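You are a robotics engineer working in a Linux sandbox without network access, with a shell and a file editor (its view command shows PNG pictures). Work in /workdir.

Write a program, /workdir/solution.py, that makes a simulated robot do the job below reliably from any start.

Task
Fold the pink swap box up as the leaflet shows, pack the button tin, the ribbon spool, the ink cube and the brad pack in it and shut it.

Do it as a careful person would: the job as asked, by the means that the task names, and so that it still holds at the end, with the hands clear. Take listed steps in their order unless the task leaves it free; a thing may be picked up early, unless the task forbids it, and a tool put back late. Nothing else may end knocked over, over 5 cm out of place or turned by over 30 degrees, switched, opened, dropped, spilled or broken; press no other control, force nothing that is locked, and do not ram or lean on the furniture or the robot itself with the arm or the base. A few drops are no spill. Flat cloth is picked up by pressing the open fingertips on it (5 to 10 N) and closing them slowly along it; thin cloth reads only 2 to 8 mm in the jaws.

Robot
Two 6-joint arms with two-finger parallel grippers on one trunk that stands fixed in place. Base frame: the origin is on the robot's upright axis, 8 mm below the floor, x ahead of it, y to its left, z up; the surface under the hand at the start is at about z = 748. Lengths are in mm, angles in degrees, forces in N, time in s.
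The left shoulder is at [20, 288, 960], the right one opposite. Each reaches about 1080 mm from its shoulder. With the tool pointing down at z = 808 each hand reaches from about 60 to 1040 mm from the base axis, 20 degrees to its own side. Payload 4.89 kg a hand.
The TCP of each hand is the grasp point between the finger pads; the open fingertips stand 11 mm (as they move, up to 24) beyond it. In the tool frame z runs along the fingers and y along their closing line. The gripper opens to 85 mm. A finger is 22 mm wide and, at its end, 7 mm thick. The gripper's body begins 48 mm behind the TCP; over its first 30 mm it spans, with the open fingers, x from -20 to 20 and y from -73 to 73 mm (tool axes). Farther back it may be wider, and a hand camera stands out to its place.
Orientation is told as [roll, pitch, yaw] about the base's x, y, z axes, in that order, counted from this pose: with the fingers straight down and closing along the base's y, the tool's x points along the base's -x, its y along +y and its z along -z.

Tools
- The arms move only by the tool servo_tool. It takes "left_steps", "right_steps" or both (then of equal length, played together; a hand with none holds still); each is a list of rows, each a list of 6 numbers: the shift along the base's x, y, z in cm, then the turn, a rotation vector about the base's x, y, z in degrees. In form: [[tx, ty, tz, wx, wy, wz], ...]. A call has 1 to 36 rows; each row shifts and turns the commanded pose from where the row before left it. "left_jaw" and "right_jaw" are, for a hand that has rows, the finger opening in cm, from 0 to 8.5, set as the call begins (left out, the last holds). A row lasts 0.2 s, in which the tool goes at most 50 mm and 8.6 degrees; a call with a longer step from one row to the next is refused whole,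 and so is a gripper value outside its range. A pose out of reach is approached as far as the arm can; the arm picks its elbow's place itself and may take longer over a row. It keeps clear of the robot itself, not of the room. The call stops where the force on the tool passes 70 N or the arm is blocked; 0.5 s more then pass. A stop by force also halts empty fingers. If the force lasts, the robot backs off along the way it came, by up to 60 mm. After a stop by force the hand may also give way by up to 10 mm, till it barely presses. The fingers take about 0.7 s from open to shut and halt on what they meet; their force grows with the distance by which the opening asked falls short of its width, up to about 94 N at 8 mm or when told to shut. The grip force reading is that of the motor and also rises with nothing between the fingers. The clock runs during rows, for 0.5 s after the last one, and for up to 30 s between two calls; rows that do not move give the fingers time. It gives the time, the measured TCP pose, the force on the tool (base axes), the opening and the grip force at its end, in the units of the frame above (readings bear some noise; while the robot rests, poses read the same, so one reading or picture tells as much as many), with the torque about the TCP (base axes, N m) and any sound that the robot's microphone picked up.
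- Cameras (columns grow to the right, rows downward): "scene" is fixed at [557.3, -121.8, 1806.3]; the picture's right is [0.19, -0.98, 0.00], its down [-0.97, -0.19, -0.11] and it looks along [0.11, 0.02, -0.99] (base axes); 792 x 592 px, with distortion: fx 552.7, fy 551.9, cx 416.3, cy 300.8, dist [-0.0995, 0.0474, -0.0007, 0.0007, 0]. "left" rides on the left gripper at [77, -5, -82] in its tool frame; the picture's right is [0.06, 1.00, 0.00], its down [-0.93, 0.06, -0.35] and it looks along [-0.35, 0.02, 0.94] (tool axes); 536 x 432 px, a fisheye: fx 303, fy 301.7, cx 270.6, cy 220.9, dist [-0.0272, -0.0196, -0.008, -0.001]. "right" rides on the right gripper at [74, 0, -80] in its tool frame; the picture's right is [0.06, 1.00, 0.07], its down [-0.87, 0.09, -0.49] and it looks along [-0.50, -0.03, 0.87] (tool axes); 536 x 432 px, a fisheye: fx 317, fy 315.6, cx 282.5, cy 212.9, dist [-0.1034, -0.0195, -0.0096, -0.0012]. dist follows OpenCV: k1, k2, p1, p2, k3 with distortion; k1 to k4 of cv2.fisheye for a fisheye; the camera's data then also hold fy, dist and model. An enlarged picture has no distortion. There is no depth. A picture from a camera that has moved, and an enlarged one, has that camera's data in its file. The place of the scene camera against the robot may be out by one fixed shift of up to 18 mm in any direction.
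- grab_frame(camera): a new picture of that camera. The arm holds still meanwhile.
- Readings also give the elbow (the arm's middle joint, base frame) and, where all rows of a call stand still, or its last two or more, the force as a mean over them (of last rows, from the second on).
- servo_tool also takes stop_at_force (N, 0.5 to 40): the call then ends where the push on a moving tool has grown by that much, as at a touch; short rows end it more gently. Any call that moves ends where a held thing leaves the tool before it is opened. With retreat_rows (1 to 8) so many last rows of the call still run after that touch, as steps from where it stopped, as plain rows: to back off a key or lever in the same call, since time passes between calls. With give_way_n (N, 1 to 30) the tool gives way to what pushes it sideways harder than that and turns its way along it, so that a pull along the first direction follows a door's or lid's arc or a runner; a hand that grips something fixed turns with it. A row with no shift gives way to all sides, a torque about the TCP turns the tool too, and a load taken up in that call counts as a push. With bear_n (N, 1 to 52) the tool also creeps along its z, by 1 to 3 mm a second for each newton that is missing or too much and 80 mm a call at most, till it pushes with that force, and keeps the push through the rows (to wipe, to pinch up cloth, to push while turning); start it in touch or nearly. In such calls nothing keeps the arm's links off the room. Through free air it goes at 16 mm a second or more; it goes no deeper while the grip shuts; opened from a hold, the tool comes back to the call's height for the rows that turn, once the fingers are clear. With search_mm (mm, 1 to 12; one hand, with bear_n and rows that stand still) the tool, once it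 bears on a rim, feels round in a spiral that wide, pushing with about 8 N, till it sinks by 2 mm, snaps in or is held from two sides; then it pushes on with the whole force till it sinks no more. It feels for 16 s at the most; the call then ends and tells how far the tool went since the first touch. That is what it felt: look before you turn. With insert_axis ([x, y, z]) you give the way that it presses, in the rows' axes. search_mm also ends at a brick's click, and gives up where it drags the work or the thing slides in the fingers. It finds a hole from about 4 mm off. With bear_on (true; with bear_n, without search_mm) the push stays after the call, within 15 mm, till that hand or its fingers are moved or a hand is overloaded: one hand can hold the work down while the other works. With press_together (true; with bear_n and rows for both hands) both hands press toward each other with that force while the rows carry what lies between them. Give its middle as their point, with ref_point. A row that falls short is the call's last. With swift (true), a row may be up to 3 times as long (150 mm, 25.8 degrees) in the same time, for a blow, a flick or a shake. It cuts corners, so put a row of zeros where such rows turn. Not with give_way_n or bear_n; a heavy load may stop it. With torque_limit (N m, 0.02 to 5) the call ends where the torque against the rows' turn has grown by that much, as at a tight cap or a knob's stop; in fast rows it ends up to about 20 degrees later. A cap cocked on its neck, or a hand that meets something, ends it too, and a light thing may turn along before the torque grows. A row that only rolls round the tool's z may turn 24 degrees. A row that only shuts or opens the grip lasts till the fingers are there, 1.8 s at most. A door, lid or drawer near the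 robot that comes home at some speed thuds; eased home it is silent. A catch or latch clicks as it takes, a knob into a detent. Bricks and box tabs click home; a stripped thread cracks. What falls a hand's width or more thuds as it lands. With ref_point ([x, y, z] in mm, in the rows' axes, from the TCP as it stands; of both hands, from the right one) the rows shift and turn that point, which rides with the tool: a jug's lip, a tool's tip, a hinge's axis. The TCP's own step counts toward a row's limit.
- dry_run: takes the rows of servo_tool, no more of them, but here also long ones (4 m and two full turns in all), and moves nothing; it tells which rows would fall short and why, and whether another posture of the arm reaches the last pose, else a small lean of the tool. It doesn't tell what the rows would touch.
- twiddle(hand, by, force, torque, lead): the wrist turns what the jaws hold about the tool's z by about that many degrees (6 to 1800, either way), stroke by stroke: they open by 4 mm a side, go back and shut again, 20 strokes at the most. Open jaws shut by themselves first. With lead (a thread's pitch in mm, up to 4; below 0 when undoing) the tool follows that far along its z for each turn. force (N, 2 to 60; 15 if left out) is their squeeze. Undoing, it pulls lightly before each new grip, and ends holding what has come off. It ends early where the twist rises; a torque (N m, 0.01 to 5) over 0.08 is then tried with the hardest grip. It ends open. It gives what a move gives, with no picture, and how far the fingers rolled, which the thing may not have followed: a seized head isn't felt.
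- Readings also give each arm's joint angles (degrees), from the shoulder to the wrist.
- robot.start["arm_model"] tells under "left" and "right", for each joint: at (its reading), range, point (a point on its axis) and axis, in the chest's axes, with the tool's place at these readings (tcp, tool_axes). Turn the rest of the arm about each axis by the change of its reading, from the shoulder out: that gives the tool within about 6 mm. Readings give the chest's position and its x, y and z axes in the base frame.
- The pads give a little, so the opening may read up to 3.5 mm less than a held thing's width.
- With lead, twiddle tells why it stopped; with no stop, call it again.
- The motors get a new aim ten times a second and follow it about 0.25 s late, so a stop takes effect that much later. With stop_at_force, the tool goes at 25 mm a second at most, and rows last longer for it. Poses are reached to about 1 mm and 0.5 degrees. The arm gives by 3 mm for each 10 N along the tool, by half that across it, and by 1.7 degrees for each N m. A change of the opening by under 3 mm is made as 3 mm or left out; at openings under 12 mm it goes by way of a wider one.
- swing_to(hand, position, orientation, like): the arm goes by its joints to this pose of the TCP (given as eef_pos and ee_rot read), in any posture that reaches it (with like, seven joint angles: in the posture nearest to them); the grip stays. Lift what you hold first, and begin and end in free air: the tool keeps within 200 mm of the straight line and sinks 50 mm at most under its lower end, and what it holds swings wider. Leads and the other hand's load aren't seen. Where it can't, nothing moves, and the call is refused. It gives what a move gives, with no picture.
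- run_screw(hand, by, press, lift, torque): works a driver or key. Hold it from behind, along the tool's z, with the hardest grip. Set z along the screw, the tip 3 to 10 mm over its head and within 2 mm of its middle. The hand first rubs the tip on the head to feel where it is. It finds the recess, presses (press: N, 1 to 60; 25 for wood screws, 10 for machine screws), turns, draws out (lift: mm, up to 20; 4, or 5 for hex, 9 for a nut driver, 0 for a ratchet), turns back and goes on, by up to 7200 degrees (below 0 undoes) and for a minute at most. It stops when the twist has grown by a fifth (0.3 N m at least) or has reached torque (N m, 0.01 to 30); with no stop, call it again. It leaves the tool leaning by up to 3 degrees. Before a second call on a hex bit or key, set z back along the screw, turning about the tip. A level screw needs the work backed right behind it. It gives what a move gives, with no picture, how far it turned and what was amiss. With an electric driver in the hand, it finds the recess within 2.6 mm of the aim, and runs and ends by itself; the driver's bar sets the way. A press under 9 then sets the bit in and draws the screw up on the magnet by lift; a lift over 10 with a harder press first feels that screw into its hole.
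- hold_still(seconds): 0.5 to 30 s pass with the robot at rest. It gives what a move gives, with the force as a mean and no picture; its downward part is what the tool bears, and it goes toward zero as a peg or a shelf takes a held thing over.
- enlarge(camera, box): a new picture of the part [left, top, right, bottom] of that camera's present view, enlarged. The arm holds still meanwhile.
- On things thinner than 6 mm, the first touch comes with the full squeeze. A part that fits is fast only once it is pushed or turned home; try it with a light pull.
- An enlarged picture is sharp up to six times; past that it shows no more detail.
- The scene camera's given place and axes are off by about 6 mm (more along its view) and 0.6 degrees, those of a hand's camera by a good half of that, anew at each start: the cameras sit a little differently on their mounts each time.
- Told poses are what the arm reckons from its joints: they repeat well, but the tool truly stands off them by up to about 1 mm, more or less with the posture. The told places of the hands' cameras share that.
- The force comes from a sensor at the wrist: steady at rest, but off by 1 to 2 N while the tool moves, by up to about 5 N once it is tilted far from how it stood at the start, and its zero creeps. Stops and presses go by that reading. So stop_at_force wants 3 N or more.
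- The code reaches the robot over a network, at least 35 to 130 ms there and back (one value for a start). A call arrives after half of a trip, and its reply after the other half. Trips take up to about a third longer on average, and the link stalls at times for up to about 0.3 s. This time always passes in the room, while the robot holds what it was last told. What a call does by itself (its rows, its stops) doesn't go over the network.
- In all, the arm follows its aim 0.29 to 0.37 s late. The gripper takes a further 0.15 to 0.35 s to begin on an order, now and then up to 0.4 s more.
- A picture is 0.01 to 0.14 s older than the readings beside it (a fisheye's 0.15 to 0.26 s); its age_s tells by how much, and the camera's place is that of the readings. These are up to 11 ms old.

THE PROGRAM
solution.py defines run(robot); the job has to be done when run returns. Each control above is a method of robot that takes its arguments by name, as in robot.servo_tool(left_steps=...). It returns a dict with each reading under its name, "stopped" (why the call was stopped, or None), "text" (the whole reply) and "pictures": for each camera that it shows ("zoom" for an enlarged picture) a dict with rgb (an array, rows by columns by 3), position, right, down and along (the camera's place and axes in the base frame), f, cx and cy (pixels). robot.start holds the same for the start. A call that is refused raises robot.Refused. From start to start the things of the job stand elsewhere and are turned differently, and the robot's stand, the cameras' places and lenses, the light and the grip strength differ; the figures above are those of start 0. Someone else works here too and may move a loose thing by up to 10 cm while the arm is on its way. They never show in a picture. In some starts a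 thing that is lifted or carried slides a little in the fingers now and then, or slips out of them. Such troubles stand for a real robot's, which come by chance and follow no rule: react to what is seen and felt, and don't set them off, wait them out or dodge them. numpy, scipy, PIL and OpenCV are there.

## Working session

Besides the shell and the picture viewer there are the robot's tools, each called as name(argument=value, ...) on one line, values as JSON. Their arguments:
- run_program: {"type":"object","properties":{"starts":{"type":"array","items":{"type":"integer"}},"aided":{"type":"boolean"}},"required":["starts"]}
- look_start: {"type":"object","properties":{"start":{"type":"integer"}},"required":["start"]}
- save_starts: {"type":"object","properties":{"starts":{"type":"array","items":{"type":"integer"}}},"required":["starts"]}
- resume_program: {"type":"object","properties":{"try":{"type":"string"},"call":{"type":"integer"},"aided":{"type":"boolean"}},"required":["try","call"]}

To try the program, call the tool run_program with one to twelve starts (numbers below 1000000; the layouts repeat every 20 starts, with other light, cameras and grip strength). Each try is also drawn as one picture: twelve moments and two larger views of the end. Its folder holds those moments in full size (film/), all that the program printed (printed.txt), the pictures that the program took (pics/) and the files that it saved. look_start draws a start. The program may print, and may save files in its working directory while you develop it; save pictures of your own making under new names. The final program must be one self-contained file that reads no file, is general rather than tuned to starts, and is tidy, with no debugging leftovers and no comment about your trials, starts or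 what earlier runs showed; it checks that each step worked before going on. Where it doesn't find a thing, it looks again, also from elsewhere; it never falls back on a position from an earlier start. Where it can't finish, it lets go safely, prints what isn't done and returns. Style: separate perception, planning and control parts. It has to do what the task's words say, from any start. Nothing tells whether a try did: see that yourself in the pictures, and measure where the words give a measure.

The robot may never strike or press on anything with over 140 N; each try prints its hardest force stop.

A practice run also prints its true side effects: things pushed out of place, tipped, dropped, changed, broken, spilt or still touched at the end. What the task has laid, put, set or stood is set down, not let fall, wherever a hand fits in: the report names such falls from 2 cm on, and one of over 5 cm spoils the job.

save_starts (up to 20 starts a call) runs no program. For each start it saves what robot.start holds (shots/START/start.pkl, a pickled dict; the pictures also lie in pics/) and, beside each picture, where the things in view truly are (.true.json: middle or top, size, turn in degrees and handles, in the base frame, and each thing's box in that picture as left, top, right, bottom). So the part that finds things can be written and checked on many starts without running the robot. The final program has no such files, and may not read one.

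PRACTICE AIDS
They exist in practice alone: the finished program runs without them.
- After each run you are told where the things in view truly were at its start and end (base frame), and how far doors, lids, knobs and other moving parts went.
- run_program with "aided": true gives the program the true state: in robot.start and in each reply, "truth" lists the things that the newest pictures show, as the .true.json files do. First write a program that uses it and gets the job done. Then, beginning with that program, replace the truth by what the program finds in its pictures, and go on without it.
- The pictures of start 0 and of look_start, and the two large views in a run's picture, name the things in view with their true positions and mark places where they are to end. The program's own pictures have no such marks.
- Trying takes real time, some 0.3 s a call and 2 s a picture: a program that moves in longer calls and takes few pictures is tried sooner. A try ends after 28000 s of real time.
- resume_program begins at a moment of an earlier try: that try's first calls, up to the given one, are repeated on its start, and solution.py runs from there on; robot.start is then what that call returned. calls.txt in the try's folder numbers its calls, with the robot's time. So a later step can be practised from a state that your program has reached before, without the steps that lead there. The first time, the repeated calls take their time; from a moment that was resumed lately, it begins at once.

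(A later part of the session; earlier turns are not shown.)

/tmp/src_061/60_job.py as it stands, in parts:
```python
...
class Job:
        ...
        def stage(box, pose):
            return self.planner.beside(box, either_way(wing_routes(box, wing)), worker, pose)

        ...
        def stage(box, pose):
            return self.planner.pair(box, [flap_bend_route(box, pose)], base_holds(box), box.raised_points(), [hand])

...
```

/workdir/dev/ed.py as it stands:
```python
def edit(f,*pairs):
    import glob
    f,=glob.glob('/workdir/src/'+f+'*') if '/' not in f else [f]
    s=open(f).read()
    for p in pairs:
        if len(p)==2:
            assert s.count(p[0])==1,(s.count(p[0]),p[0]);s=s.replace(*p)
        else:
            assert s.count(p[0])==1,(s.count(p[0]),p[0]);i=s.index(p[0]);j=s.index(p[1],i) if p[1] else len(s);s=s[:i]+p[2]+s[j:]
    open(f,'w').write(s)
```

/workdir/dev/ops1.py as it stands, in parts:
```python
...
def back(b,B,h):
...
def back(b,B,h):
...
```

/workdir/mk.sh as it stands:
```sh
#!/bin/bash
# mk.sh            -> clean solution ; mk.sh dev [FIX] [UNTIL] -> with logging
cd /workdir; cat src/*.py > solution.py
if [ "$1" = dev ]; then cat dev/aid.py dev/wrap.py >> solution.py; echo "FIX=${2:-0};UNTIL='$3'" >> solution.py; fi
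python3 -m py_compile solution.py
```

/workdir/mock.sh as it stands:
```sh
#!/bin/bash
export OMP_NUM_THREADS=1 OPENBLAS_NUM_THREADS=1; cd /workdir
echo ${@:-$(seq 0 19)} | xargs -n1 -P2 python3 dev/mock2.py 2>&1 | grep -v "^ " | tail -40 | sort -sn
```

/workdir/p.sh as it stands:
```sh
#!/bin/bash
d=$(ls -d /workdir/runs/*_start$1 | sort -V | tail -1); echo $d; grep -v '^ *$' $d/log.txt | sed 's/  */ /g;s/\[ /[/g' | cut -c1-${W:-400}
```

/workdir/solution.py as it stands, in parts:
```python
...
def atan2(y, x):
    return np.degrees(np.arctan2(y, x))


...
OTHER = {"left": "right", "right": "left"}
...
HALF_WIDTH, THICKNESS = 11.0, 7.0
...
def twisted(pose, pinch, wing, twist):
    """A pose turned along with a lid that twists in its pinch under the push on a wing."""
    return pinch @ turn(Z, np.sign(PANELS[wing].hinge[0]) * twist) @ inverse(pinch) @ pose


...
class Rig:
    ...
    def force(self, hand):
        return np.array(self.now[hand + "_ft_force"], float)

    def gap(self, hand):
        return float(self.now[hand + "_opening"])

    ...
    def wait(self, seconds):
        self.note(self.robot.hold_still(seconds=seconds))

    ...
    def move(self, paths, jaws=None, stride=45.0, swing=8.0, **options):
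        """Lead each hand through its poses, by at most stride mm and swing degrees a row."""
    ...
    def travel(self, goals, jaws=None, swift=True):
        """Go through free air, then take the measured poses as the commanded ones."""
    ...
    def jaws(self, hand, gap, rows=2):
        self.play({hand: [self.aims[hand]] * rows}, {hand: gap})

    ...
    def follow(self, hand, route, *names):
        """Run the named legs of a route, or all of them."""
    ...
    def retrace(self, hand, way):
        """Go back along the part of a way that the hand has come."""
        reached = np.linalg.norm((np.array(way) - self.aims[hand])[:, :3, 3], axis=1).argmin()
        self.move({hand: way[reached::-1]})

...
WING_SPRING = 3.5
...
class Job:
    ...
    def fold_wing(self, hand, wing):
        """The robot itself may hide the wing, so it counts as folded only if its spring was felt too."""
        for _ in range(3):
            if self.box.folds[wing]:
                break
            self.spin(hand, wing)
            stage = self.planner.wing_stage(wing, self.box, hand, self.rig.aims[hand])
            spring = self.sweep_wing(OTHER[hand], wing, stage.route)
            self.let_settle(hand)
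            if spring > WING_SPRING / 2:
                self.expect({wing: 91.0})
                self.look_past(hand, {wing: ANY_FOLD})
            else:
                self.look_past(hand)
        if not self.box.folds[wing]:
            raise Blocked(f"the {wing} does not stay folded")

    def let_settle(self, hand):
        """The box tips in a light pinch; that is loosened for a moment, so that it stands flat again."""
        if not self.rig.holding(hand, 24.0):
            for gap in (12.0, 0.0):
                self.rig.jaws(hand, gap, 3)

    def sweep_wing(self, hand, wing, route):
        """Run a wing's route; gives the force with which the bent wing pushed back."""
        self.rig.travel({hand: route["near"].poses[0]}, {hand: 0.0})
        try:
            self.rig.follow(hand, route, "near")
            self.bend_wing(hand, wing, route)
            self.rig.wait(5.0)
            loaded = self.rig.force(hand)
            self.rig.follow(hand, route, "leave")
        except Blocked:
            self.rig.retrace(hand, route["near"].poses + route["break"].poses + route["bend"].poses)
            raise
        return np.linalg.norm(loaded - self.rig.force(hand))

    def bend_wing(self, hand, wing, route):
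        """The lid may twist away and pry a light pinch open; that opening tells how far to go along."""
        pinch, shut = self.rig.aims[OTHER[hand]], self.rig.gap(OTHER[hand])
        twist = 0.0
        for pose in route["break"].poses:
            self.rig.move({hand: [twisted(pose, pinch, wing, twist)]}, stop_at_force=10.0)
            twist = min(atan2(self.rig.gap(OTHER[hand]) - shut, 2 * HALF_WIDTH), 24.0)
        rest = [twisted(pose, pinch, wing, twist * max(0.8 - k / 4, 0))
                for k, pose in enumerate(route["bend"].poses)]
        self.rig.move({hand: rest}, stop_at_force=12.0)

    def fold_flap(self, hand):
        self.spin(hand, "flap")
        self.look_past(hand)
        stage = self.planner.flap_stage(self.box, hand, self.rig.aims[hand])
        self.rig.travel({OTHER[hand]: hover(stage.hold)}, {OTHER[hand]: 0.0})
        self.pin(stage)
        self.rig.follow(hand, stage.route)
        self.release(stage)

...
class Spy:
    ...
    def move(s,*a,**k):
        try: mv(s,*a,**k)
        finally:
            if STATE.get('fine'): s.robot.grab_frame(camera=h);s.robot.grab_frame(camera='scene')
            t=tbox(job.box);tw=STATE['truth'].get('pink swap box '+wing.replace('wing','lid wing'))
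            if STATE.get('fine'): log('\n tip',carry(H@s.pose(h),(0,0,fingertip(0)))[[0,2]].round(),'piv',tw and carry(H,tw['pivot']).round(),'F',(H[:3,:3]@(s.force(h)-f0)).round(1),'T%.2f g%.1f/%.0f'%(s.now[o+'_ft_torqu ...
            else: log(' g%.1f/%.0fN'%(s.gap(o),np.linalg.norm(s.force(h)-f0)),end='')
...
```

run_program(starts=[102,48,309,306,113,90,87], aided=true)

```text
start 102: the program ran to its end; ended at 894 s after 522 calls; force stops 0; side effects: none; picture: runs/109_start102/film.png
truly, at the start (base frame, mm): pink swap box middle [619.0, 73.0, 750.0], turned -22.0 degrees; button tin middle [644.0, -370.0, 765.0], turned 70.0 degrees; pink swap box inside top [620.0, 75.0, 752.0], turned -22.0 degrees; ribbon spool middle [596.0, -256.0, 764.0], turned -110.0 degrees; ink cube middle [679.0, -313.0, 765.0], turned 156.0 degrees; brad pack middle [579.0, -330.0, 764.0], turned -95.0 degrees; pink swap box front wall middle [579.0, -26.0, 750.0], turned to -0.0 degrees (shut 90.0, open 0.0); pink swap box wall top middle [568.0, -52.0, 750.0], turned to -0.0 degrees (shut 90.0, open 0.0); pink swap box left front ear middle [470.0, 18.0, 750.0], turned to -0.0 degrees (shut 90.0, open 0.0); pink swap box left side middle [511.0, 117.0, 750.0], turned to 0.0 degrees (shut 90.0, open 0.0); pink swap box inner wall middle [557.0, -78.0, 750.0], turned to -0.0 degrees (shut 90.0, open 0.0); supplies board middle [641.0, -311.0, 752.0], turned 66.0 degrees; pink swap box right front ear middle [686.0, -71.0, 750.0], turned to -0.0 degrees (shut 90.0, open 0.0); pink swap box right side middle [727.0, 29.0, 750.0], turned to 0.0 degrees (shut 90.0, open 0.0); pink swap box back wall middle [659.0, 172.0, 750.0], turned to -0.0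 degrees (shut 90.0, open 0.0); pink swap box left back ear middle [551.0, 215.0, 750.0], turned to 0.0 degrees (shut 90.0, open 0.0)
truly, at the end (base frame, mm): pink swap box middle [632.0, 71.0, 750.0], turned -37.0 degrees; button tin middle [594.0, 66.0, 762.0], turned 94.0 degrees; pink swap box inside top [633.0, 72.0, 752.0], turned -37.0 degrees; ribbon spool middle [631.0, 120.0, 761.0], turned -117.0 degrees; ink cube middle [643.0, 25.0, 762.0], turned 143.0 degrees; brad pack middle [681.0, 78.0, 760.0], turned -127.0 degrees; pink swap box wall top middle [585.0, 8.0, 800.0], turned to 89.9 degrees (shut 90.0, open 0.0); pink swap box left lid wing middle [567.0, 126.0, 778.0], turned to 95.3 degrees (shut 90.0, open 0.0); pink swap box left side middle [560.0, 126.0, 775.0], turned to 91.4 degrees (shut 90.0, open 0.0); pink swap box front wall middle [583.0, 6.0, 775.0], turned to 89.4 degrees (shut 90.0, open 0.0); pink swap box inner wall middle [587.0, 12.0, 776.0], turned to 89.3 degrees (shut 90.0, open 0.0); pink swap box lid flap middle [590.0, 15.0, 775.0], turned to 85.5 degrees (shut 90.0, open 0.0); pink swap box left back ear middle [630.0, 172.0, 774.0], turned to 89.5 degrees (shut 90.0, open 0.0); pink swap box left front ear middle [536.0, 46.0, 774.0], turned to 89.6 degrees (shut 90.0, open 0.0); pink swap box lid middle [637.0, 77.0, 798.0], turned to 94.3 degrees (shut 90.0, open 0.0); pink swap box back wall middle [682.0, 137.0, 775.0], turned to 87.6 degrees (shut 90.0, open 0.0)
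truly, parts that move: pink swap box front wall turns from 90 (shut) to 0 (open) degrees: -0 at the start, -0 to 90.5 on the way, 89.4 at the end; pink swap box wall top turns from 90 (shut) to 0 (open) degrees: -0 at the start, -0 to 97.7 on the way, 89.9 at the end; pink swap box left front ear turns from 90 (shut) to 0 (open) degrees: -0 at the start, -73.6 to 156.3 on the way, 89.6 at the end; pink swap box left side turns from 90 (shut) to 0 (open) degrees: 0 at the start, 0 to 159.3 on the way, 91.4 at the end; pink swap box inner wall turns from 90 (shut) to 0 (open) degrees: -0 at the start, -0 to 109.9 on the way, 89.3 at the end; pink swap box right front ear turns from 90 (shut) to 0 (open) degrees: -0 at the start, -69.7 to 148.9 on the way, 89.6 at the end; pink swap box right side turns from 90 (shut) to 0 (open) degrees: 0 at the start, 0 to 158.1 on the way, 90.3 at the end; pink swap box back wall turns from 90 (shut) to 0 (open) degrees: -0 at the start, -0.5 to 89.4 on the way, 87.6 at the end
The box is folded, packed and shut.

start 48: the program ran to its end; ended at 833 s after 480 calls; force stops 0; side effects: none; picture: runs/109_start48/film.png
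truly, at the start (base frame, mm): pink swap box middle [593.0, -113.0, 751.0], turned -109.0 degrees; button tin middle [682.0, -403.0, 765.0], turned 18.0 degrees; pink swap box inside top [595.0, -114.0, 752.0], turned -109.0 degrees; ribbon spool middle [644.0, -327.0, 765.0], turned -37.0 degrees; ink cube middle [577.0, -334.0, 765.0], turned 96.0 degrees; brad pack middle [583.0, -442.0, 763.0], turned 3.0 degrees; pink swap box left front ear middle [529.0, 32.0, 751.0], turned to -0.0 degrees (shut 90.0, open 0.0); pink swap box left side middle [631.0, -3.0, 751.0], turned to 0.0 degrees (shut 90.0, open 0.0); pink swap box front wall middle [492.0, -79.0, 751.0], turned to -0.0 degrees (shut 90.0, open 0.0); pink swap box wall top middle [465.0, -69.0, 751.0], turned to -0.0 degrees (shut 90.0, open 0.0); pink swap box inner wall middle [439.0, -60.0, 751.0], turned to -0.0 degrees (shut 90.0, open 0.0); pink swap box left back ear middle [731.0, -38.0, 751.0], turned to 0.0 degrees (shut 90.0, open 0.0); pink swap box back wall middle [694.0, -148.0, 751.0], turned to -0.0 degrees (shut 90.0, open 0.0); pink swap box right front ear middle [453.0, -188.0, 751.0], turned to -0.0 degrees (shut 90.0, open 0.0); pink swap box right side middle [555.0, -224.0, 751.0], turned to 0.0 degrees (shut 90.0, open 0.0); supplies board middle [630.0, -384.0, 752.0], turned 93.0 degrees
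truly, at the end (base frame, mm): pink swap box middle [582.0, -90.0, 751.0], turned -47.0 degrees; button tin middle [542.0, -89.0, 762.0], turned 32.0 degrees; pink swap box inside top [583.0, -89.0, 752.0], turned -47.0 degrees; ribbon spool middle [588.0, -40.0, 762.0], turned -16.0 degrees; ink cube middle [584.0, -135.0, 762.0], turned 133.0 degrees; brad pack middle [632.0, -89.0, 761.0], turned 43.0 degrees; pink swap box wall top middle [525.0, -144.0, 801.0], turned to 92.0 degrees (shut 90.0, open 0.0); pink swap box left lid wing middle [526.0, -25.0, 778.0], turned to 95.4 degrees (shut 90.0, open 0.0); pink swap box left side middle [519.0, -24.0, 776.0], turned to 90.8 degrees (shut 90.0, open 0.0); pink swap box front wall middle [522.0, -147.0, 776.0], turned to 89.4 degrees (shut 90.0, open 0.0); pink swap box inner wall middle [527.0, -142.0, 776.0], turned to 87.1 degrees (shut 90.0, open 0.0); pink swap box lid flap middle [531.0, -139.0, 774.0], turned to 85.0 degrees (shut 90.0, open 0.0); pink swap box left back ear middle [595.0, 9.0, 775.0], turned to 89.5 degrees (shut 90.0, open 0.0); pink swap box left front ear middle [482.0, -99.0, 775.0], turned to 89.6 degrees (shut 90.0, open 0.0); pink swap box lid middle [587.0, -86.0, 798.0], turned to 94.7 degrees (shut 90.0, open 0.0); pink swap box back wall middle [642.0, -34.0, 776.0], turned to 87.7 degrees (shut 90.0, open 0.0)
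truly, parts that move: pink swap box left front ear turns from 90 (shut) to 0 (open) degrees: -0 at the start, -73.4 to 150 on the way, 89.6 at the end; pink swap box left side turns from 90 (shut) to 0 (open) degrees: 0 at the start, 0 to 159.3 on the way, 90.8 at the end; pink swap box front wall turns from 90 (shut) to 0 (open) degrees: -0 at the start, -0 to 90.5 on the way, 89.4 at the end; pink swap box wall top turns from 90 (shut) to 0 (open) degrees: -0 at the start, -0 to 98.9 on the way, 92 at the end; pink swap box inner wall turns from 90 (shut) to 0 (open) degrees: -0 at the start, -0 to 110 on the way, 87.1 at the end; pink swap box left back ear turns from 90 (shut) to 0 (open) degrees: 0 at the start, -73.4 to 151.5 on the way, 89.5 at the end; pink swap box back wall turns from 90 (shut) to 0 (open) degrees: -0 at the start, -0.2 to 90.5 on the way, 87.7 at the end; pink swap box right front ear turns from 90 (shut) to 0 (open) degrees: -0 at the start, -71.7 to 150.9 on the way, 89.6 at the end
The box is folded, packed and shut.

start 309: the program ran to its end; ended at 845 s after 481 calls; force stops 0; side effects: none; picture: runs/109_start309/film.png
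truly, at the start (base frame, mm): pink swap box middle [544.0, 93.0, 747.0], turned -70.0 degrees; button tin middle [441.0, -205.0, 761.0], turned 14.0 degrees; pink swap box inside top [545.0, 94.0, 748.0], turned -70.0 degrees; ribbon spool middle [474.0, -332.0, 761.0], turned 78.0 degrees; ink cube middle [434.0, -261.0, 761.0], turned -11.0 degrees; brad pack middle [524.0, -224.0, 760.0], turned -120.0 degrees; pink swap box back wall middle [644.0, 129.0, 747.0], turned to -0.0 degrees (shut 90.0, open 0.0); pink swap box right back ear middle [683.0, 19.0, 747.0], turned to 0.0 degrees (shut 90.0, open 0.0); pink swap box right side middle [583.0, -17.0, 747.0], turned to 0.0 degrees (shut 90.0, open 0.0); pink swap box left back ear middle [605.0, 238.0, 747.0], turned to 0.0 degrees (shut 90.0, open 0.0); pink swap box left side middle [505.0, 203.0, 747.0], turned to 0.0 degrees (shut 90.0, open 0.0); pink swap box lid middle [740.0, 163.0, 747.0], turned to 0.0 degrees (shut 90.0, open 0.0); supplies board middle [471.0, -258.0, 748.0], turned -120.0 degrees; pink swap box front wall middle [443.0, 57.0, 747.0], turned to -0.0 degrees (shut 90.0, open 0.0); pink swap box right lid wing middle [779.0, 64.0, 747.0], turned to 0.0 degrees (shut 90.0, open 0.0); pink swap box left lid wing middle [707.0, 264.0, 747.0], turned to 0.0 degrees (shut 90.0, open 0.0)
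truly, at the end (base frame, mm): pink swap box middle [502.0, 20.0, 747.0], turned -22.0 degrees; button tin middle [464.0, 5.0, 758.0], turned 23.0 degrees; pink swap box inside top [502.0, 21.0, 748.0], turned -22.0 degrees; ribbon spool middle [487.0, 66.0, 758.0], turned 86.0 degrees; ink cube middle [524.0, -17.0, 758.0], turned -22.0 degrees; brad pack middle [548.0, 40.0, 757.0], turned -112.0 degrees; pink swap box wall top middle [472.0, -53.0, 796.0], turned to 93.8 degrees (shut 90.0, open 0.0); pink swap box left back ear middle [473.0, 116.0, 771.0], turned to 89.5 degrees (shut 90.0, open 0.0); pink swap box front wall middle [471.0, -56.0, 772.0], turned to 89.5 degrees (shut 90.0, open 0.0); pink swap box left front ear middle [415.0, -30.0, 771.0], turned to 89.6 degrees (shut 90.0, open 0.0); pink swap box inner wall middle [473.0, -49.0, 772.0], turned to 85.4 degrees (shut 90.0, open 0.0); pink swap box left lid wing middle [424.0, 56.0, 774.0], turned to 95.0 degrees (shut 90.0, open 0.0); pink swap box lid flap middle [475.0, -45.0, 770.0], turned to 85.0 degrees (shut 90.0, open 0.0); pink swap box left side middle [417.0, 54.0, 772.0], turned to 91.2 degrees (shut 90.0, open 0.0); pink swap box lid middle [504.0, 26.0, 793.0], turned to 94.7 degrees (shut 90.0, open 0.0); pink swap box back wall middle [533.0, 96.0, 772.0], turned to 87.6 degrees (shut 90.0, open 0.0)
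truly, parts that move: pink swap box back wall turns from 90 (shut) to 0 (open) degrees: -0 at the start, -0.3 to 90.5 on the way, 87.6 at the end; pink swap box right back ear turns from 90 (shut) to 0 (open) degrees: 0 at the start, -70.7 to 152.4 on the way, 89.5 at the end; pink swap box right side turns from 90 (shut) to 0 (open) degrees: 0 at the start, 0 to 158.4 on the way, 90.1 at the end; pink swap box left back ear turns from 90 (shut) to 0 (open) degrees: 0 at the start, -74.7 to 151.9 on the way, 89.5 at the end; pink swap box left side turns from 90 (shut) to 0 (open) degrees: 0 at the start, 0 to 159.7 on the way, 91.2 at the end; pink swap box lid turns from 90 (shut) to 0 (open) degrees: 0 at the start, 0 to 94.7 on the way, 94.7 at the end; pink swap box front wall turns from 90 (shut) to 0 (open) degrees: -0 at the start, -0 to 90.5 on the way, 89.5 at the end; pink swap box right lid wing turns from 90 (shut) to 0 (open) degrees: 0 at the start, 0 to 161.3 on the way, 93.9 at the end
The box is folded, packed and shut.

start 306: the program ran to its end; ended at 814 s after 494 calls; force stops 0; side effects: none; picture: runs/109_start306/film.png
truly, at the start (base frame, mm): pink swap box middle [611.0, -58.0, 740.0], turned -109.0 degrees; button tin middle [693.0, -408.0, 753.0], turned -71.0 degrees; pink swap box inside top [612.0, -59.0, 741.0], turned -109.0 degrees; ribbon spool middle [616.0, -286.0, 753.0], turned 48.0 degrees; ink cube middle [629.0, -364.0, 754.0], turned 37.0 degrees; brad pack middle [698.0, -310.0, 752.0], turned -52.0 degrees; pink swap box front wall middle [510.0, -23.0, 740.0], turned to -0.0 degrees (shut 90.0, open 0.0); pink swap box wall top middle [483.0, -14.0, 740.0], turned to -0.0 degrees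 (shut 90.0, open 0.0); pink swap box left front ear middle [547.0, 87.0, 740.0], turned to -0.0 degrees (shut 90.0, open 0.0); pink swap box left side middle [649.0, 52.0, 740.0], turned to 0.0 degrees (shut 90.0, open 0.0); pink swap box inner wall middle [457.0, -5.0, 740.0], turned to -0.0 degrees (shut 90.0, open 0.0); pink swap box right front ear middle [471.0, -133.0, 740.0], turned to -0.0 degrees (shut 90.0, open 0.0); pink swap box right side middle [573.0, -168.0, 740.0], turned to 0.0 degrees (shut 90.0, open 0.0); pink swap box back wall middle [712.0, -93.0, 740.0], turned to -0.0 degrees (shut 90.0, open 0.0); supplies board middle [661.0, -344.0, 741.0], turned -104.0 degrees; pink swap box left back ear middle [749.0, 17.0, 740.0], turned to 0.0 degrees (shut 90.0, open 0.0)
truly, at the end (base frame, mm): pink swap box middle [574.0, -40.0, 740.0], turned -49.0 degrees; button tin middle [536.0, -35.0, 750.0], turned -59.0 degrees; pink swap box inside top [575.0, -39.0, 741.0], turned -49.0 degrees; ribbon spool middle [581.0, 7.0, 751.0], turned 59.0 degrees; ink cube middle [575.0, -87.0, 751.0], turned 41.0 degrees; brad pack middle [622.0, -43.0, 750.0], turned -139.0 degrees; pink swap box wall top middle [515.0, -92.0, 789.0], turned to 93.9 degrees (shut 90.0, open 0.0); pink swap box left lid wing middle [520.0, 27.0, 767.0], turned to 94.3 degrees (shut 90.0, open 0.0); pink swap box left side middle [513.0, 28.0, 765.0], turned to 90.1 degrees (shut 90.0, open 0.0); pink swap box front wall middle [512.0, -95.0, 765.0], turned to 89.5 degrees (shut 90.0, open 0.0); pink swap box right front ear middle [556.0, -138.0, 764.0], turned to 89.6 degrees (shut 90.0, open 0.0); pink swap box inner wall middle [518.0, -90.0, 765.0], turned to 85.3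 degrees (shut 90.0, open 0.0); pink swap box lid flap middle [521.0, -87.0, 762.0], turned to 84.9 degrees (shut 90.0, open 0.0); pink swap box left back ear middle [590.0, 59.0, 765.0], turned to 89.5 degrees (shut 90.0, open 0.0); pink swap box lid middle [579.0, -36.0, 786.0], turned to 94.8 degrees (shut 90.0, open 0.0); pink swap box right side middle [634.0, -109.0, 765.0], turned to 91.3 degrees (shut 90.0, open 0.0)
truly, parts that move: pink swap box front wall turns from 90 (shut) to 0 (open) degrees: -0 at the start, -0 to 90.5 on the way, 89.5 at the end; pink swap box wall top turns from 90 (shut) to 0 (open) degrees: -0 at the start, -0 to 97.5 on the way, 93.9 at the end; pink swap box left front ear turns from 90 (shut) to 0 (open) degrees: -0 at the start, -72.6 to 148.2 on the way, 89.6 at the end; pink swap box left side turns from 90 (shut) to 0 (open) degrees: 0 at the start, 0 to 159 on the way, 90.1 at the end; pink swap box inner wall turns from 90 (shut) to 0 (open) degrees: -0 at the start, -0 to 109.5 on the way, 85.3 at the end; pink swap box right front ear turns from 90 (shut) to 0 (open) degrees: -0 at the start, -75.1 to 151.1 on the way, 89.6 at the end; pink swap box right side turns from 90 (shut) to 0 (open) degrees: 0 at the start, 0 to 159.8 on the way, 91.3 at the end; pink swap box back wall turns from 90 (shut) to 0 (open) degrees: -0 at the start, -0.4 to 90.5 on the way, 87.7 at the end
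The box is folded, packed and shut.

start 113: the program ran to its end; ended at 895 s after 538 calls; force stops 0; side effects: none; picture: runs/109_start113/film.png
truly, at the start (base frame, mm): pink swap box middle [486.0, 154.0, 751.0], turned -81.0 degrees; button tin middle [634.0, -194.0, 765.0], turned 137.0 degrees; pink swap box inside top [488.0, 154.0, 753.0], turned -81.0 degrees; ribbon spool middle [616.0, -89.0, 766.0], turned 23.0 degrees; ink cube middle [666.0, -134.0, 765.0], turned 141.0 degrees; brad pack middle [576.0, -155.0, 765.0], turned -14.0 degrees; pink swap box left back ear middle [573.0, 285.0, 751.0], turned to 0.0 degrees (shut 90.0, open 0.0); pink swap box back wall middle [592.0, 170.0, 751.0], turned to -0.0 degrees (shut 90.0, open 0.0); pink swap box left side middle [468.0, 269.0, 751.0], turned to 0.0 degrees (shut 90.0, open 0.0); pink swap box left lid wing middle [679.0, 292.0, 751.0], turned to 0.0 degrees (shut 90.0, open 0.0); supplies board middle [628.0, -142.0, 753.0], turned 38.0 degrees; pink swap box lid middle [692.0, 186.0, 751.0], turned to 0.0 degrees (shut 90.0, open 0.0); pink swap box left front ear middle [362.0, 252.0, 751.0], turned to -0.0 degrees (shut 90.0, open 0.0); pink swap box right back ear middle [609.0, 55.0, 751.0], turned to 0.0 degrees (shut 90.0, open 0.0); pink swap box front wall middle [381.0, 137.0, 751.0], turned to -0.0 degrees (shut 90.0, open 0.0); pink swap box right side middle [504.0, 39.0, 751.0], turned to 0.0 degrees (shut 90.0, open 0.0)
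truly, at the end (base frame, mm): pink swap box middle [494.0, 158.0, 751.0], turned -68.0 degrees; button tin middle [454.0, 173.0, 762.0], turned 159.0 degrees; pink swap box inside top [496.0, 158.0, 753.0], turned -68.0 degrees; ribbon spool middle [511.0, 199.0, 763.0], turned 15.0 degrees; ink cube middle [474.0, 112.0, 762.0], turned 112.0 degrees; brad pack middle [537.0, 137.0, 762.0], turned 22.0 degrees; pink swap box right front ear middle [445.0, 71.0, 776.0], turned to 89.6 degrees (shut 90.0, open 0.0); pink swap box wall top middle [421.0, 128.0, 801.0], turned to 93.6 degrees (shut 90.0, open 0.0); pink swap box left side middle [460.0, 242.0, 776.0], turned to 90.2 degrees (shut 90.0, open 0.0); pink swap box left lid wing middle [466.0, 239.0, 779.0], turned to 94.8 degrees (shut 90.0, open 0.0); pink swap box right side middle [528.0, 73.0, 776.0], turned to 90.0 degrees (shut 90.0, open 0.0); pink swap box right lid wing middle [530.0, 81.0, 779.0], turned to 97.6 degrees (shut 90.0, open 0.0); pink swap box front wall middle [418.0, 127.0, 776.0], turned to 89.4 degrees (shut 90.0, open 0.0); pink swap box inner wall middle [425.0, 130.0, 776.0], turned to 85.6 degrees (shut 90.0, open 0.0); pink swap box lid flap middle [429.0, 131.0, 774.0], turned to 85.1 degrees (shut 90.0, open 0.0); pink swap box lid middle [501.0, 160.0, 798.0], turned to 94.6 degrees (shut 90.0, open 0.0)
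truly, parts that move: pink swap box left back ear turns from 90 (shut) to 0 (open) degrees: 0 at the start, -75.3 to 151.8 on the way, 89.5 at the end; pink swap box back wall turns from 90 (shut) to 0 (open) degrees: -0 at the start, -0.2 to 90.5 on the way, 87.6 at the end; pink swap box left side turns from 90 (shut) to 0 (open) degrees: 0 at the start, 0 to 159.9 on the way, 90.2 at the end; pink swap box left lid wing turns from 90 (shut) to 0 (open) degrees: 0 at the start, 0 to 162.6 on the way, 94.8 at the end; pink swap box lid turns from 90 (shut) to 0 (open) degrees: 0 at the start, -0.1 to 94.6 on the way, 94.6 at the end; pink swap box left front ear turns from 90 (shut) to 0 (open) degrees: -0 at the start, -75.3 to 152.9 on the way, 89.6 at the end; pink swap box right back ear turns from 90 (shut) to 0 (open) degrees: 0 at the start, -72.4 to 154.2 on the way, 89.5 at the end; pink swap box front wall turns from 90 (shut) to 0 (open) degrees: -0 at the start, -0 to 90.5 on the way, 89.4 at the end
The box is folded, packed and shut.

start 90: the program ran to its end; ended at 796 s after 467 calls; force stops 0; side effects: none; picture: runs/109_start90/film.png
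truly, at the start (base frame, mm): pink swap box middle [596.0, -17.0, 732.0], turned -74.0 degrees; button tin middle [644.0, -278.0, 745.0], turned 26.0 degrees; pink swap box inside top [598.0, -17.0, 733.0], turned -74.0 degrees; ribbon spool middle [657.0, -419.0, 746.0], turned -134.0 degrees; ink cube middle [597.0, -359.0, 745.0], turned 159.0 degrees; brad pack middle [688.0, -353.0, 745.0], turned -136.0 degrees; supplies board middle [644.0, -362.0, 733.0], turned -135.0 degrees; pink swap box left side middle [564.0, 95.0, 732.0], turned to 0.0 degrees (shut 90.0, open 0.0); pink swap box left front ear middle [461.0, 65.0, 732.0], turned to -0.0 degrees (shut 90.0, open 0.0); pink swap box left back ear middle [666.0, 124.0, 732.0], turned to 0.0 degrees (shut 90.0, open 0.0); pink swap box front wall middle [493.0, -47.0, 732.0], turned to -0.0 degrees (shut 90.0, open 0.0); pink swap box back wall middle [699.0, 12.0, 732.0], turned to -0.0 degrees (shut 90.0, open 0.0); pink swap box wall top middle [466.0, -54.0, 732.0], turned to -0.0 degrees (shut 90.0, open 0.0); pink swap box inner wall middle [439.0, -62.0, 732.0], turned to -0.0 degrees (shut 90.0, open 0.0); pink swap box left lid wing middle [770.0, 143.0, 732.0], turned to 0.0 degrees (shut 90.0, open 0.0); pink swap box right front ear middle [524.0, -159.0, 732.0], turned to -0.0 degrees (shut 90.0, open 0.0)
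truly, at the end (base frame, mm): pink swap box middle [546.0, -11.0, 732.0], turned -61.0 degrees; button tin middle [512.0, 3.0, 742.0], turned 25.0 degrees; pink swap box inside top [547.0, -10.0, 733.0], turned -61.0 degrees; ribbon spool middle [565.0, 35.0, 744.0], turned -135.0 degrees; ink cube middle [538.0, -55.0, 743.0], turned 119.0 degrees; brad pack middle [597.0, -23.0, 743.0], turned -152.0 degrees; pink swap box wall top middle [477.0, -49.0, 782.0], turned to 93.2 degrees (shut 90.0, open 0.0); pink swap box right front ear middle [507.0, -103.0, 757.0], turned to 89.6 degrees (shut 90.0, open 0.0); pink swap box left side middle [502.0, 69.0, 757.0], turned to 90.5 degrees (shut 90.0, open 0.0); pink swap box left lid wing middle [509.0, 66.0, 760.0], turned to 96.8 degrees (shut 90.0, open 0.0); pink swap box front wall middle [474.0, -50.0, 757.0], turned to 89.4 degrees (shut 90.0, open 0.0); pink swap box inner wall middle [480.0, -47.0, 757.0], turned to 86.0 degrees (shut 90.0, open 0.0); pink swap box lid flap middle [484.0, -45.0, 755.0], turned to 85.2 degrees (shut 90.0, open 0.0); pink swap box left back ear middle [584.0, 82.0, 757.0], turned to 89.5 degrees (shut 90.0, open 0.0); pink swap box lid middle [552.0, -8.0, 779.0], turned to 94.6 degrees (shut 90.0, open 0.0); pink swap box right side middle [590.0, -91.0, 757.0], turned to 90.1 degrees (shut 90.0, open 0.0)
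truly, parts that move: pink swap box left side turns from 90 (shut) to 0 (open) degrees: 0 at the start, 0 to 159.4 on the way, 90.5 at the end; pink swap box left front ear turns from 90 (shut) to 0 (open) degrees: -0 at the start, -73.7 to 149.1 on the way, 89.6 at the end; pink swap box left back ear turns from 90 (shut) to 0 (open) degrees: 0 at the start, -73.7 to 151.8 on the way, 89.5 at the end; pink swap box front wall turns from 90 (shut) to 0 (open) degrees: -0 at the start, -0 to 90.5 on the way, 89.4 at the end; pink swap box back wall turns from 90 (shut) to 0 (open) degrees: -0 at the start, -0.2 to 90.5 on the way, 87.6 at the end; pink swap box wall top turns from 90 (shut) to 0 (open) degrees: -0 at the start, -0 to 98.4 on the way, 93.2 at the end; pink swap box inner wall turns from 90 (shut) to 0 (open) degrees: -0 at the start, -0 to 112.6 on the way, 86 at the end; pink swap box left lid wing turns from 90 (shut) to 0 (open) degrees: 0 at the start, 0 to 166 on the way, 96.8 at the end
The box is folded, packed and shut.

start 87: the program ran to its end; ended at 798 s after 433 calls; force stops 0; side effects: none; picture: runs/109_start87/film.png
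truly, at the start (base frame, mm): pink swap box middle [679.0, -21.0, 731.0], turned -33.0 degrees; button tin middle [634.0, -370.0, 745.0], turned -161.0 degrees; pink swap box inside top [680.0, -19.0, 733.0], turned -33.0 degrees; ribbon spool middle [752.0, -381.0, 745.0], turned -21.0 degrees; ink cube middle [744.0, -321.0, 745.0], turned -60.0 degrees; brad pack middle [690.0, -459.0, 745.0], turned -147.0 degrees; pink swap box left side middle [582.0, 43.0, 731.0], turned to 0.0 degrees (shut 90.0, open 0.0); pink swap box left front ear middle [523.0, -47.0, 731.0], turned to -0.0 degrees (shut 90.0, open 0.0); pink swap box left back ear middle [640.0, 132.0, 731.0], turned to 0.0 degrees (shut 90.0, open 0.0); pink swap box front wall middle [621.0, -110.0, 731.0], turned to -0.0 degrees (shut 90.0, open 0.0); pink swap box back wall middle [738.0, 69.0, 731.0], turned to -0.0 degrees (shut 90.0, open 0.0); pink swap box wall top middle [605.0, -134.0, 731.0], turned to -0.0 degrees (shut 90.0, open 0.0); pink swap box inner wall middle [590.0, -157.0, 731.0], turned to -0.0 degrees (shut 90.0, open 0.0); pink swap box left lid wing middle [707.0, 214.0, 731.0], turned to 0.0 degrees (shut 90.0, open 0.0); pink swap box right side middle [777.0, -85.0, 731.0], turned to 0.0 degrees (shut 90.0, open 0.0); pink swap box lid middle [794.0, 153.0, 731.0], turned to 0.0 degrees (shut 90.0, open 0.0)
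truly, at the end (base frame, mm): pink swap box middle [695.0, -23.0, 731.0], turned -35.0 degrees; button tin middle [656.0, -28.0, 742.0], turned -167.0 degrees; pink swap box inside top [696.0, -21.0, 733.0], turned -35.0 degrees; ribbon spool middle [690.0, 25.0, 742.0], turned -25.0 degrees; ink cube middle [704.0, -67.0, 743.0], turned -35.0 degrees; brad pack middle [743.0, -14.0, 742.0], turned -125.0 degrees; pink swap box wall top middle [650.0, -87.0, 781.0], turned to 93.8 degrees (shut 90.0, open 0.0); pink swap box left lid wing middle [628.0, 30.0, 759.0], turned to 95.9 degrees (shut 90.0, open 0.0); pink swap box left side middle [620.0, 30.0, 757.0], turned to 90.6 degrees (shut 90.0, open 0.0); pink swap box front wall middle [648.0, -90.0, 757.0], turned to 89.5 degrees (shut 90.0, open 0.0); pink swap box left front ear middle [599.0, -51.0, 756.0], turned to 89.6 degrees (shut 90.0, open 0.0); pink swap box inner wall middle [652.0, -84.0, 756.0], turned to 85.3 degrees (shut 90.0, open 0.0); pink swap box left back ear middle [688.0, 78.0, 756.0], turned to 89.5 degrees (shut 90.0, open 0.0); pink swap box lid flap middle [655.0, -80.0, 755.0], turned to 85.0 degrees (shut 90.0, open 0.0); pink swap box lid middle [699.0, -17.0, 778.0], turned to 94.7 degrees (shut 90.0, open 0.0); pink swap box back wall middle [742.0, 45.0, 757.0], turned to 87.6 degrees (shut 90.0, open 0.0)
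truly, parts that move: pink swap box left side turns from 90 (shut) to 0 (open) degrees: 0 at the start, 0 to 159.5 on the way, 90.6 at the end; pink swap box left front ear turns from 90 (shut) to 0 (open) degrees: -0 at the start, -73.9 to 147.8 on the way, 89.6 at the end; pink swap box left back ear turns from 90 (shut) to 0 (open) degrees: 0 at the start, -73.9 to 150.9 on the way, 89.5 at the end; pink swap box front wall turns from 90 (shut) to 0 (open) degrees: -0 at the start, -0 to 90.5 on the way, 89.5 at the end; pink swap box back wall turns from 90 (shut) to 0 (open) degrees: -0 at the start, -0.1 to 90.5 on the way, 87.6 at the end; pink swap box wall top turns from 90 (shut) to 0 (open) degrees: -0 at the start, -0 to 98.8 on the way, 93.8 at the end; pink swap box inner wall turns from 90 (shut) to 0 (open) degrees: -0 at the start, -0 to 110.4 on the way, 85.3 at the end; pink swap box left lid wing turns from 90 (shut) to 0 (open) degrees: 0 at the start, 0 to 167.5 on the way, 95.9 at the end
The box is folded, packed and shut.
```

```bash
cd /workdir && for s in 102 48 309 306 113 90 87; do echo "== $s $(grep -c '^#' runs/109_start$s/log.txt) steps; $(grep -o 'BLOCKED.\{0,50\}' runs/109_start$s/log.txt | tr '\n' ';')"; grep SPRING runs/109_start$s/log.txt | sed 's/ \(lbe\|rbe\|wt\|iw\|f\|l\|bw\)=[-0-9]*//g;s/\[[^]]*\]//g;s/  */ /g' | cut -c1-230; done
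```

```text
== 102 19 steps; BLOCKED the thing slipped out of the fingers;
 spin l lw 34 45 l: r:near t0 g3.2/3N g4.0/4N g6.1/5N g8.6/6N g11.2/7N g11.2/5N g3.2/4N dwell 4N 4N lw=164 dwell 0N 5N lw=96 r:leave t2 SPRING 4.1 g2.9/15N
 spin l rw 32 -135 l: r:near t0 g3.2/2N g4.0/3N g5.8/5N g7.9/7N g10.1/7N g10.1/6N g3.2/4N dwell 5N 5N rw=157 lw=96 dwell 1N 3N lw=96 rw=92 r:leave t1 SPRING 3.1 g2.9/15N
== 48 18 steps; 
 spin r lw 35 105 r: l:near t0 g3.2/2N g3.5/5N g4.9/4N g6.4/6N g6.4/6N g6.4/5N g3.2/5N dwell 4N 3N lw=164 dwell 3N 0N lw=96 l:leave t0 SPRING 4.4 g2.9/16N
 spin r rw 31 -195 r: l:near t0 g3.2/3N g4.1/6N g5.5/6N g6.7/8N g6.7/7N g6.7/6N g3.2/3N dwell 6N 3N rw=165 lw=96 dwell 3N 1N lw=96 rw=97 l:leave t1 SPRING 3.7 g3.2/16N
== 309 18 steps; 
 spin l lw 36 90 l: r:near t0 g3.2/3N g3.6/5N g4.7/6N g6.5/8N g6.5/7N g6.5/6N g3.2/5N dwell 4N 5N lw=163 dwell 0N 2N lw=95 r:leave t1 SPRING 4.5 g2.9/17N
 spin l rw 34 -75 l: r:near t0 g3.2/3N g3.6/5N g4.7/5N g5.8/6N g5.8/5N g5.8/5N g3.2/4N dwell 4N 6N rw=161 lw=95 dwell 0N 2N rw=94 lw=95 r:leave t0 SPRING 4.3 g2.9/17N
== 306 19 steps; 
 spin r lw 30 0 r: l:near t0 g3.2/2N g3.6/4N g4.8/5N g6.8/6N g7.6/6N g7.6/5N g3.2/4N dwell 5N 3N lw=162 dwell 2N 2N lw=95 l:leave t0 SPRING 3.3 g2.9/18N
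 spin r rw 32 -90 r: l:near t0 g3.2/2N g3.6/4N g4.8/6N g6.8/6N g6.8/6N g6.8/5N g3.2/4N dwell 5N 4N rw=163 lw=95 dwell 3N 2N lw=95 rw=95 l:leave t0 SPRING 3.5 g2.9/18N
== 113 19 steps; BLOCKED stopped in row 6 (right hand): the force on the t;
 spin l lw 36 105 l: r:near t0 g3.3/2N g3.7/4N g4.8/6N g6.3/7N g6.3/6N g6.3/6N g3.3/5N dwell 5N 3N lw=163 dwell 2N 2N lw=95 r:leave t0 SPRING 2.5 g3.0/20N
 spin l rw 35 -135 l: r:near t0 g4.1/1N g5.2/2N g6.7/2N g8.9/5N g10.7/7N g10.7/6N g4.8/5N SPRING ! BLOCKED stopped in row 6 (right hand): the force on the tool changed by as much as was asked; the commanded pose now lies on the ro
 spin l rw 37 -60 l: r:near t0 g3.0/2N g3.0/1N g3.0/1N g3.0/1N g3.0/2N g3.3/1N g3.3/4N dwell 4N 3N rw=168 lw=95 dwell 3N 1N rw=98 lw=95 r:leave t0 SPRING 2.9 g3.0/21N
== 90 18 steps; 
 spin l lw 35 -135 l: r:near t0 g3.2/2N g3.2/5N g4.1/6N g5.5/7N g5.5/6N g5.5/6N g3.2/4N dwell 4N 4N lw=166 dwell 0N 1N lw=97 r:leave t1 SPRING 4.2 g2.9/20N
 spin l rw 22 150 l: r:near t0 g3.2/3N g3.5/5N g4.9/6N g5.5/6N g5.5/6N g5.5/5N g3.2/4N dwell 3N 3N rw=160 lw=97 dwell 0N 2N lw=97 rw=94 r:leave t0 SPRING 3.7 g2.9/20N
== 87 18 steps; 
 spin l lw 36 45 l: r:near t1 g2.7/2N g3.2/6N g3.2/7N g3.2/7N g3.2/7N g3.2/6N g2.7/5N dwell 4N 4N lw=168 dwell 2N 2N lw=98 r:leave t0 SPRING 3.7 g2.7/92N
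 spin l rw 34 -195 l: r:near t1 g2.7/5N g2.7/7N g2.7/7N g2.7/6N g2.7/5N g2.7/5N g2.7/5N dwell 8N 6N rw=159 lw=98 dwell 6N 2N lw=98 rw=93 r:leave t0 SPRING 4.0 g2.7/92N
```

```bash
cd /workdir && W=520 ./p.sh 113 | sed -n '/^# shape_lid t/,/^# pack/p' | head -12; grep -h '^#' runs/109_start306/log.txt | cut -c1-40 | grep " [1-5] t="
```

```text
# shape_lid t=383 c229 spin l lw 34 105 spin l rw 32 0 spin l f 35 15 gl 1.0 0.92 stage 38 press r 30N l: [-1 1 1] tow 1.8mm -4N grip 20N dwell 5N 30N f=-2 iw=85 wt=94 bw=86
 L19 0.93 wt=90(-4) bw=69 l=21 f=4 rw=5(+5)
 spin l lw 36 105 l: [0 1 2] r:near [-1 0 3] t0 bw=71 l=19 f=1 lbe=89 rbe=90 g3.3/2N g3.7/4N g4.8/6N g6.3/7N g6.3/6N g6.3/6N g3.3/5N dwell 5N 3N lw=163 l=17 bw=73 wt=94 dwell 2N 2N l=17 lw=95 bw=72 wt=94 r:leave [0 0 2] t0 bw=72 l=17 f=0 lbe=89 rbe=90 SPRING 2.5 g3.0/20N
 L20 moved [6. -14. -1.] err [0. -2.1 -0.4 -0.4] 0.87 wt=90(-4) bw=65 lw=91(-4) rw=-1
 spin l rw 35 -135 [15. 30.] l: [1 0 3] r:near [1 0 2] t0 bw=68 l=18 f=3 lbe=88 rbe=89 g4.1/1N g5.2/2N g6.7/2N g8.9/5N g10.7/7N g10.7/6N g4.8/5N SPRING ! BLOCKED stopped in row 6 (right hand): the force on the tool changed by as much as was asked; the commanded pose now lies on the row's line, as far along as the tool got
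 L21 moved [-26. 20. -0.] 0.86 wt=90(-4) iw=90(+5) bw=38 l=8 f=-0 lw=96 rw=50
# shape_lid 1 t=502 c291 spin l rw 37 -60 [45. 0.] spin l f 35 45 [45. 0.] gl 0.3 0.82 stage 38 press r 29N l: [0 1 1] tow -0.2mm -3N grip 20N dwell 3N 30N iw=85 wt=94 bw=86
 L22 0.81 wt=90(-4) bw=67(-4) l=22(+4) f=2 lw=94 rw=4(-46)
 spin l rw 37 -60 [45. 0.] l: [0 0 2] r:near [0 0 2] t0 bw=71 l=19 f=1 lbe=88 rbe=89 g3.0/2N g3.0/1N g3.0/1N g3.0/1N g3.0/2N g3.3/1N g3.3/4N dwell 4N 3N rw=168 l=18 lw=95 bw=72 wt=94 dwell 3N 1N l=19 rw=98 lw=95 bw=71 wt=94 r:leave [0 0 1] t0 bw=71 l=19 f=0 lbe=88 rbe=89 SPRING 2.9 g3.0/21N
 L23 moved [0. 7. -0.] 0.89 wt=90(-4) l=19 rw=98
 spin l f 33 105 l: [0 1 3] 
 L24 0.83 wt=90(-4) bw=66 l=23
# raise_front 1 t=314 c183  gl 0.7 0.65 
```

```bash
cd /workdir && python3 - <<'P'
exec(open('dev/ed.py').read())
edit('60',('''            spring = self.sweep_wing(OTHER[hand], wing, stage.route)
            self.let_settle(hand)
            if spring > WING_SPRING / 2:
''','''            if self.sweep_wing(OTHER[hand], wing, stage.route) > WING_SPRING / 2:
'''),
('    def let_settle(self, hand):','    def fold_flap','''    def sweep_wing(self, hand, wing, route):
        """Run a wing's route; gives the force with which the bent wing pushed back.

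        A far twist of the lid tips the box, so the pinch is then loosened for a moment to let it stand flat.
        """
        self.rig.travel({hand: route["near"].poses[0]}, {hand: 0.0})
        try:
            self.rig.follow(hand, route, "near")
            twist = self.bend_wing(hand, wing, route)
            self.rig.wait(5.0)
            loaded = self.rig.force(hand)
            self.rig.follow(hand, route, "leave")
        except Blocked:
            self.rig.retrace(hand, route["near"].poses + route["break"].poses + route["bend"].poses)
            raise
        spring = np.linalg.norm(loaded - self.rig.force(hand))
        if twist > 15:
            self.rig.jaws(OTHER[hand], 12.0, 3)
            self.rig.jaws(OTHER[hand], 0.0, 3)
        return spring

    def bend_wing(self, hand, wing, route):
        """Go along as the lid twists away, which shows in how far it pries the pinch open; gives the twist."""
        pinch, shut, twist = self.rig.aims[OTHER[hand]], self.rig.gap(OTHER[hand]), 0.0
        for pose in route["break"].poses:
            self.rig.move({hand: [twisted(pose, pinch, wing, twist)]}, stop_at_force=12.0)
            twist = min(atan2(self.rig.gap(OTHER[hand]) - shut, 2 * HALF_WIDTH), 24.0)
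        rest = [twisted(pose, pinch, wing, twist * max(0.8 - k / 4, 0))
                for k, pose in enumerate(route["bend"].poses)]
        self.rig.move({hand: rest}, stop_at_force=16.0)
        return twist

'''))
P
./mk.sh; awk 'length>110{print FILENAME": "FNR": "length}' src/*.py; python3 -m pyflakes solution.py 2>&1 | head; wc -l solution.py; time ./mock.sh
```

```text
src/60_job.py: 439: 111
python3.13: No module named pyflakes
2415 solution.py
0 l37 r35 l37 l39 r39 l36 l39 r38 r37 r21 l38 l39 S45:38 S0:39 S0:39 BLOCKED(fold the lids wings and flap the left wing does not stay folded) | t=380 calls=175 pics=50 cpu=38
1 l37 l18 r39 l37 l37 l39 l36 l29 r36 r12 l37 l39 S15:39 S0:39 S0:39 BLOCKED(fold the lids wings and flap the left wing does not stay folded) | t=377 calls=175 pics=50 cpu=32
2 l37 r35 l37 l39 r39 l39 l38 r38 r37 r21 l38 l39 S45:38 S0:39 S0:39 BLOCKED(fold the lids wings and flap the left wing does not stay folded) | t=381 calls=175 pics=50 cpu=38
3 l37 D[12 -8] r35 l39 l39 r38 l39 l39 r38 r36 r21 D[ 12 -62] l38 l39 S75:37 S0:39 S0:39 BLOCKED(fold the lids wings and flap the left wing does not stay folded) | t=404 calls=189 pics=56 cpu=36
4 l37 r35 r39 l38 r39 l39 l38 r38 r37 r21 l22 l39 S45:38 S0:39 S0:39 BLOCKED(fold the lids wings and flap the left wing does not stay folded) | t=380 calls=175 pics=50 cpu=37
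5 l37 D[28 38] r35 l39 l39 r25 l38 l39 r38 r36 r21 l38 l39 S45:28 S0:29 S0:29 BLOCKED(fold the lids wings and flap the left wing does not stay folded) | t=395 calls=182 pics=53 cpu=36
6 l37 D[-14  -5] r35 l39 l39 l38 r38 l39 r38 l37 l21 D[ 24 -24] r38 r39 S0:35 S0:35 S0:35 BLOCKED(fold the lids wings and flap the left wing does not stay folded) | t=395 calls=189 pics=56 cpu=39
7 l37 r35 l37 l39 r39 l24 l38 r38 r37 r21 l38 l39 S45:38 S0:39 S0:39 BLOCKED(fold the lids wings and flap the left wing does not stay folded) | t=382 calls=175 pics=50 cpu=39
8 l37 D[-14  -5] r35 l39 l39 l37 r36 l39 r38 l37 l21 D[  5 -14] r38 r39 S105:36 S0:38 S0:38 BLOCKED(fold the lids wings and flap the left wing does not stay folded) | t=396 calls=189 pics=56 cpu=44
9 l37 D[ 28 -10] l34 l38 l39 r38 l39 l38 r38 r36 l21 D[  8 -67] l38 l39 S90:31 S0:33 S0:33 BLOCKED(fold the lids wings and flap the left wing does not stay folded) | t=409 calls=189 pics=56 cpu=37
10 l37 D[29 -8] l35 l39 l39 r38 r39 l39 r38 r36 l21 D[-20 -72] l38 l39 S90:24 S0:27 S0:27 BLOCKED(fold the lids wings and flap the left wing does not stay folded) | t=413 calls=189 pics=56 cpu=38
11 l37 r34 l39 l39 l38 r38 l38 r38 l36 l21 r38 r39 S15:35 S0:35 S0:35 BLOCKED(fold the lids wings and flap the left wing does not stay folded) | t=385 calls=175 pics=50 cpu=29
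12 l37 r35 l39 l39 r38 r39 l39 r38 l25 l21 D[ 86 -65] r24 r38 S30:38 S0:39 S0:39 BLOCKED(fold the lids wings and flap the left wing does not stay folded) | t=391 calls=182 pics=53 cpu=51
13 r37 D[32 10] l35 r39 l39 r38 l38 l38 r38 D[17 12] l32 l21 D[ -2 -15] l37 l39 S-135:36 S0:39 S0:39 BLOCKED(fold the lids wings and flap the left wing does not stay folded) | t=408 calls=196 pics=59 cpu=31
14 l37 D[21  4] r35 l39 l39 r37 r39 l39 r38 D[-12  63] r27 r11 D[ -1 -54] l38 l38 S60:25 S0:26 S0:26 BLOCKED(fold the lids wings and flap the left wing does not stay folded) | t=422 calls=196 pics=59 cpu=37
15 r37 l35 r39 l39 r38 l39 r38 l38 r37 r7 l38 l39 S0:39 S0:39 S0:39 BLOCKED(fold the lids wings and flap the left wing does not stay folded) | t=381 calls=175 pics=50 cpu=34
16 l37 l35 r39 l39 l38 l39 r38 l38 D[14 26] r36 r21 D[ 52 -62] l38 l39 S-15:39 S0:39 S0:39 BLOCKED(fold the lids wings and flap the left wing does not stay folded) | t=406 calls=189 pics=56 cpu=35
17 l35 D[-29 -69] l20 r39 l39 r39 l39 l36 l29 r36 r21 l38 l39 S75:37 S0:39 S0:39 BLOCKED(fold the lids wings and flap the left wing does not stay folded) | t=392 calls=182 pics=53 cpu=28
18 l22 D[  7 175] l35 l39 r39 l39 r38 r38 l35 l37 l7 r39 r39 S105:30 S0:32 S0:32 BLOCKED(fold the lids wings and flap the left wing does not stay folded) | t=391 calls=182 pics=53 cpu=33
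19 l37 r35 l39 r37 l38 r38 l39 r38 l37 l21 D[  -8 -117] r38 r39 S15:34 S0:35 S0:35 BLOCKED(fold the lids wings and flap the left wing does not stay folded) | t=391 calls=182 pics=53 cpu=56
real	6m39.188s
user	12m25.987s
sys	0m15.610s
```

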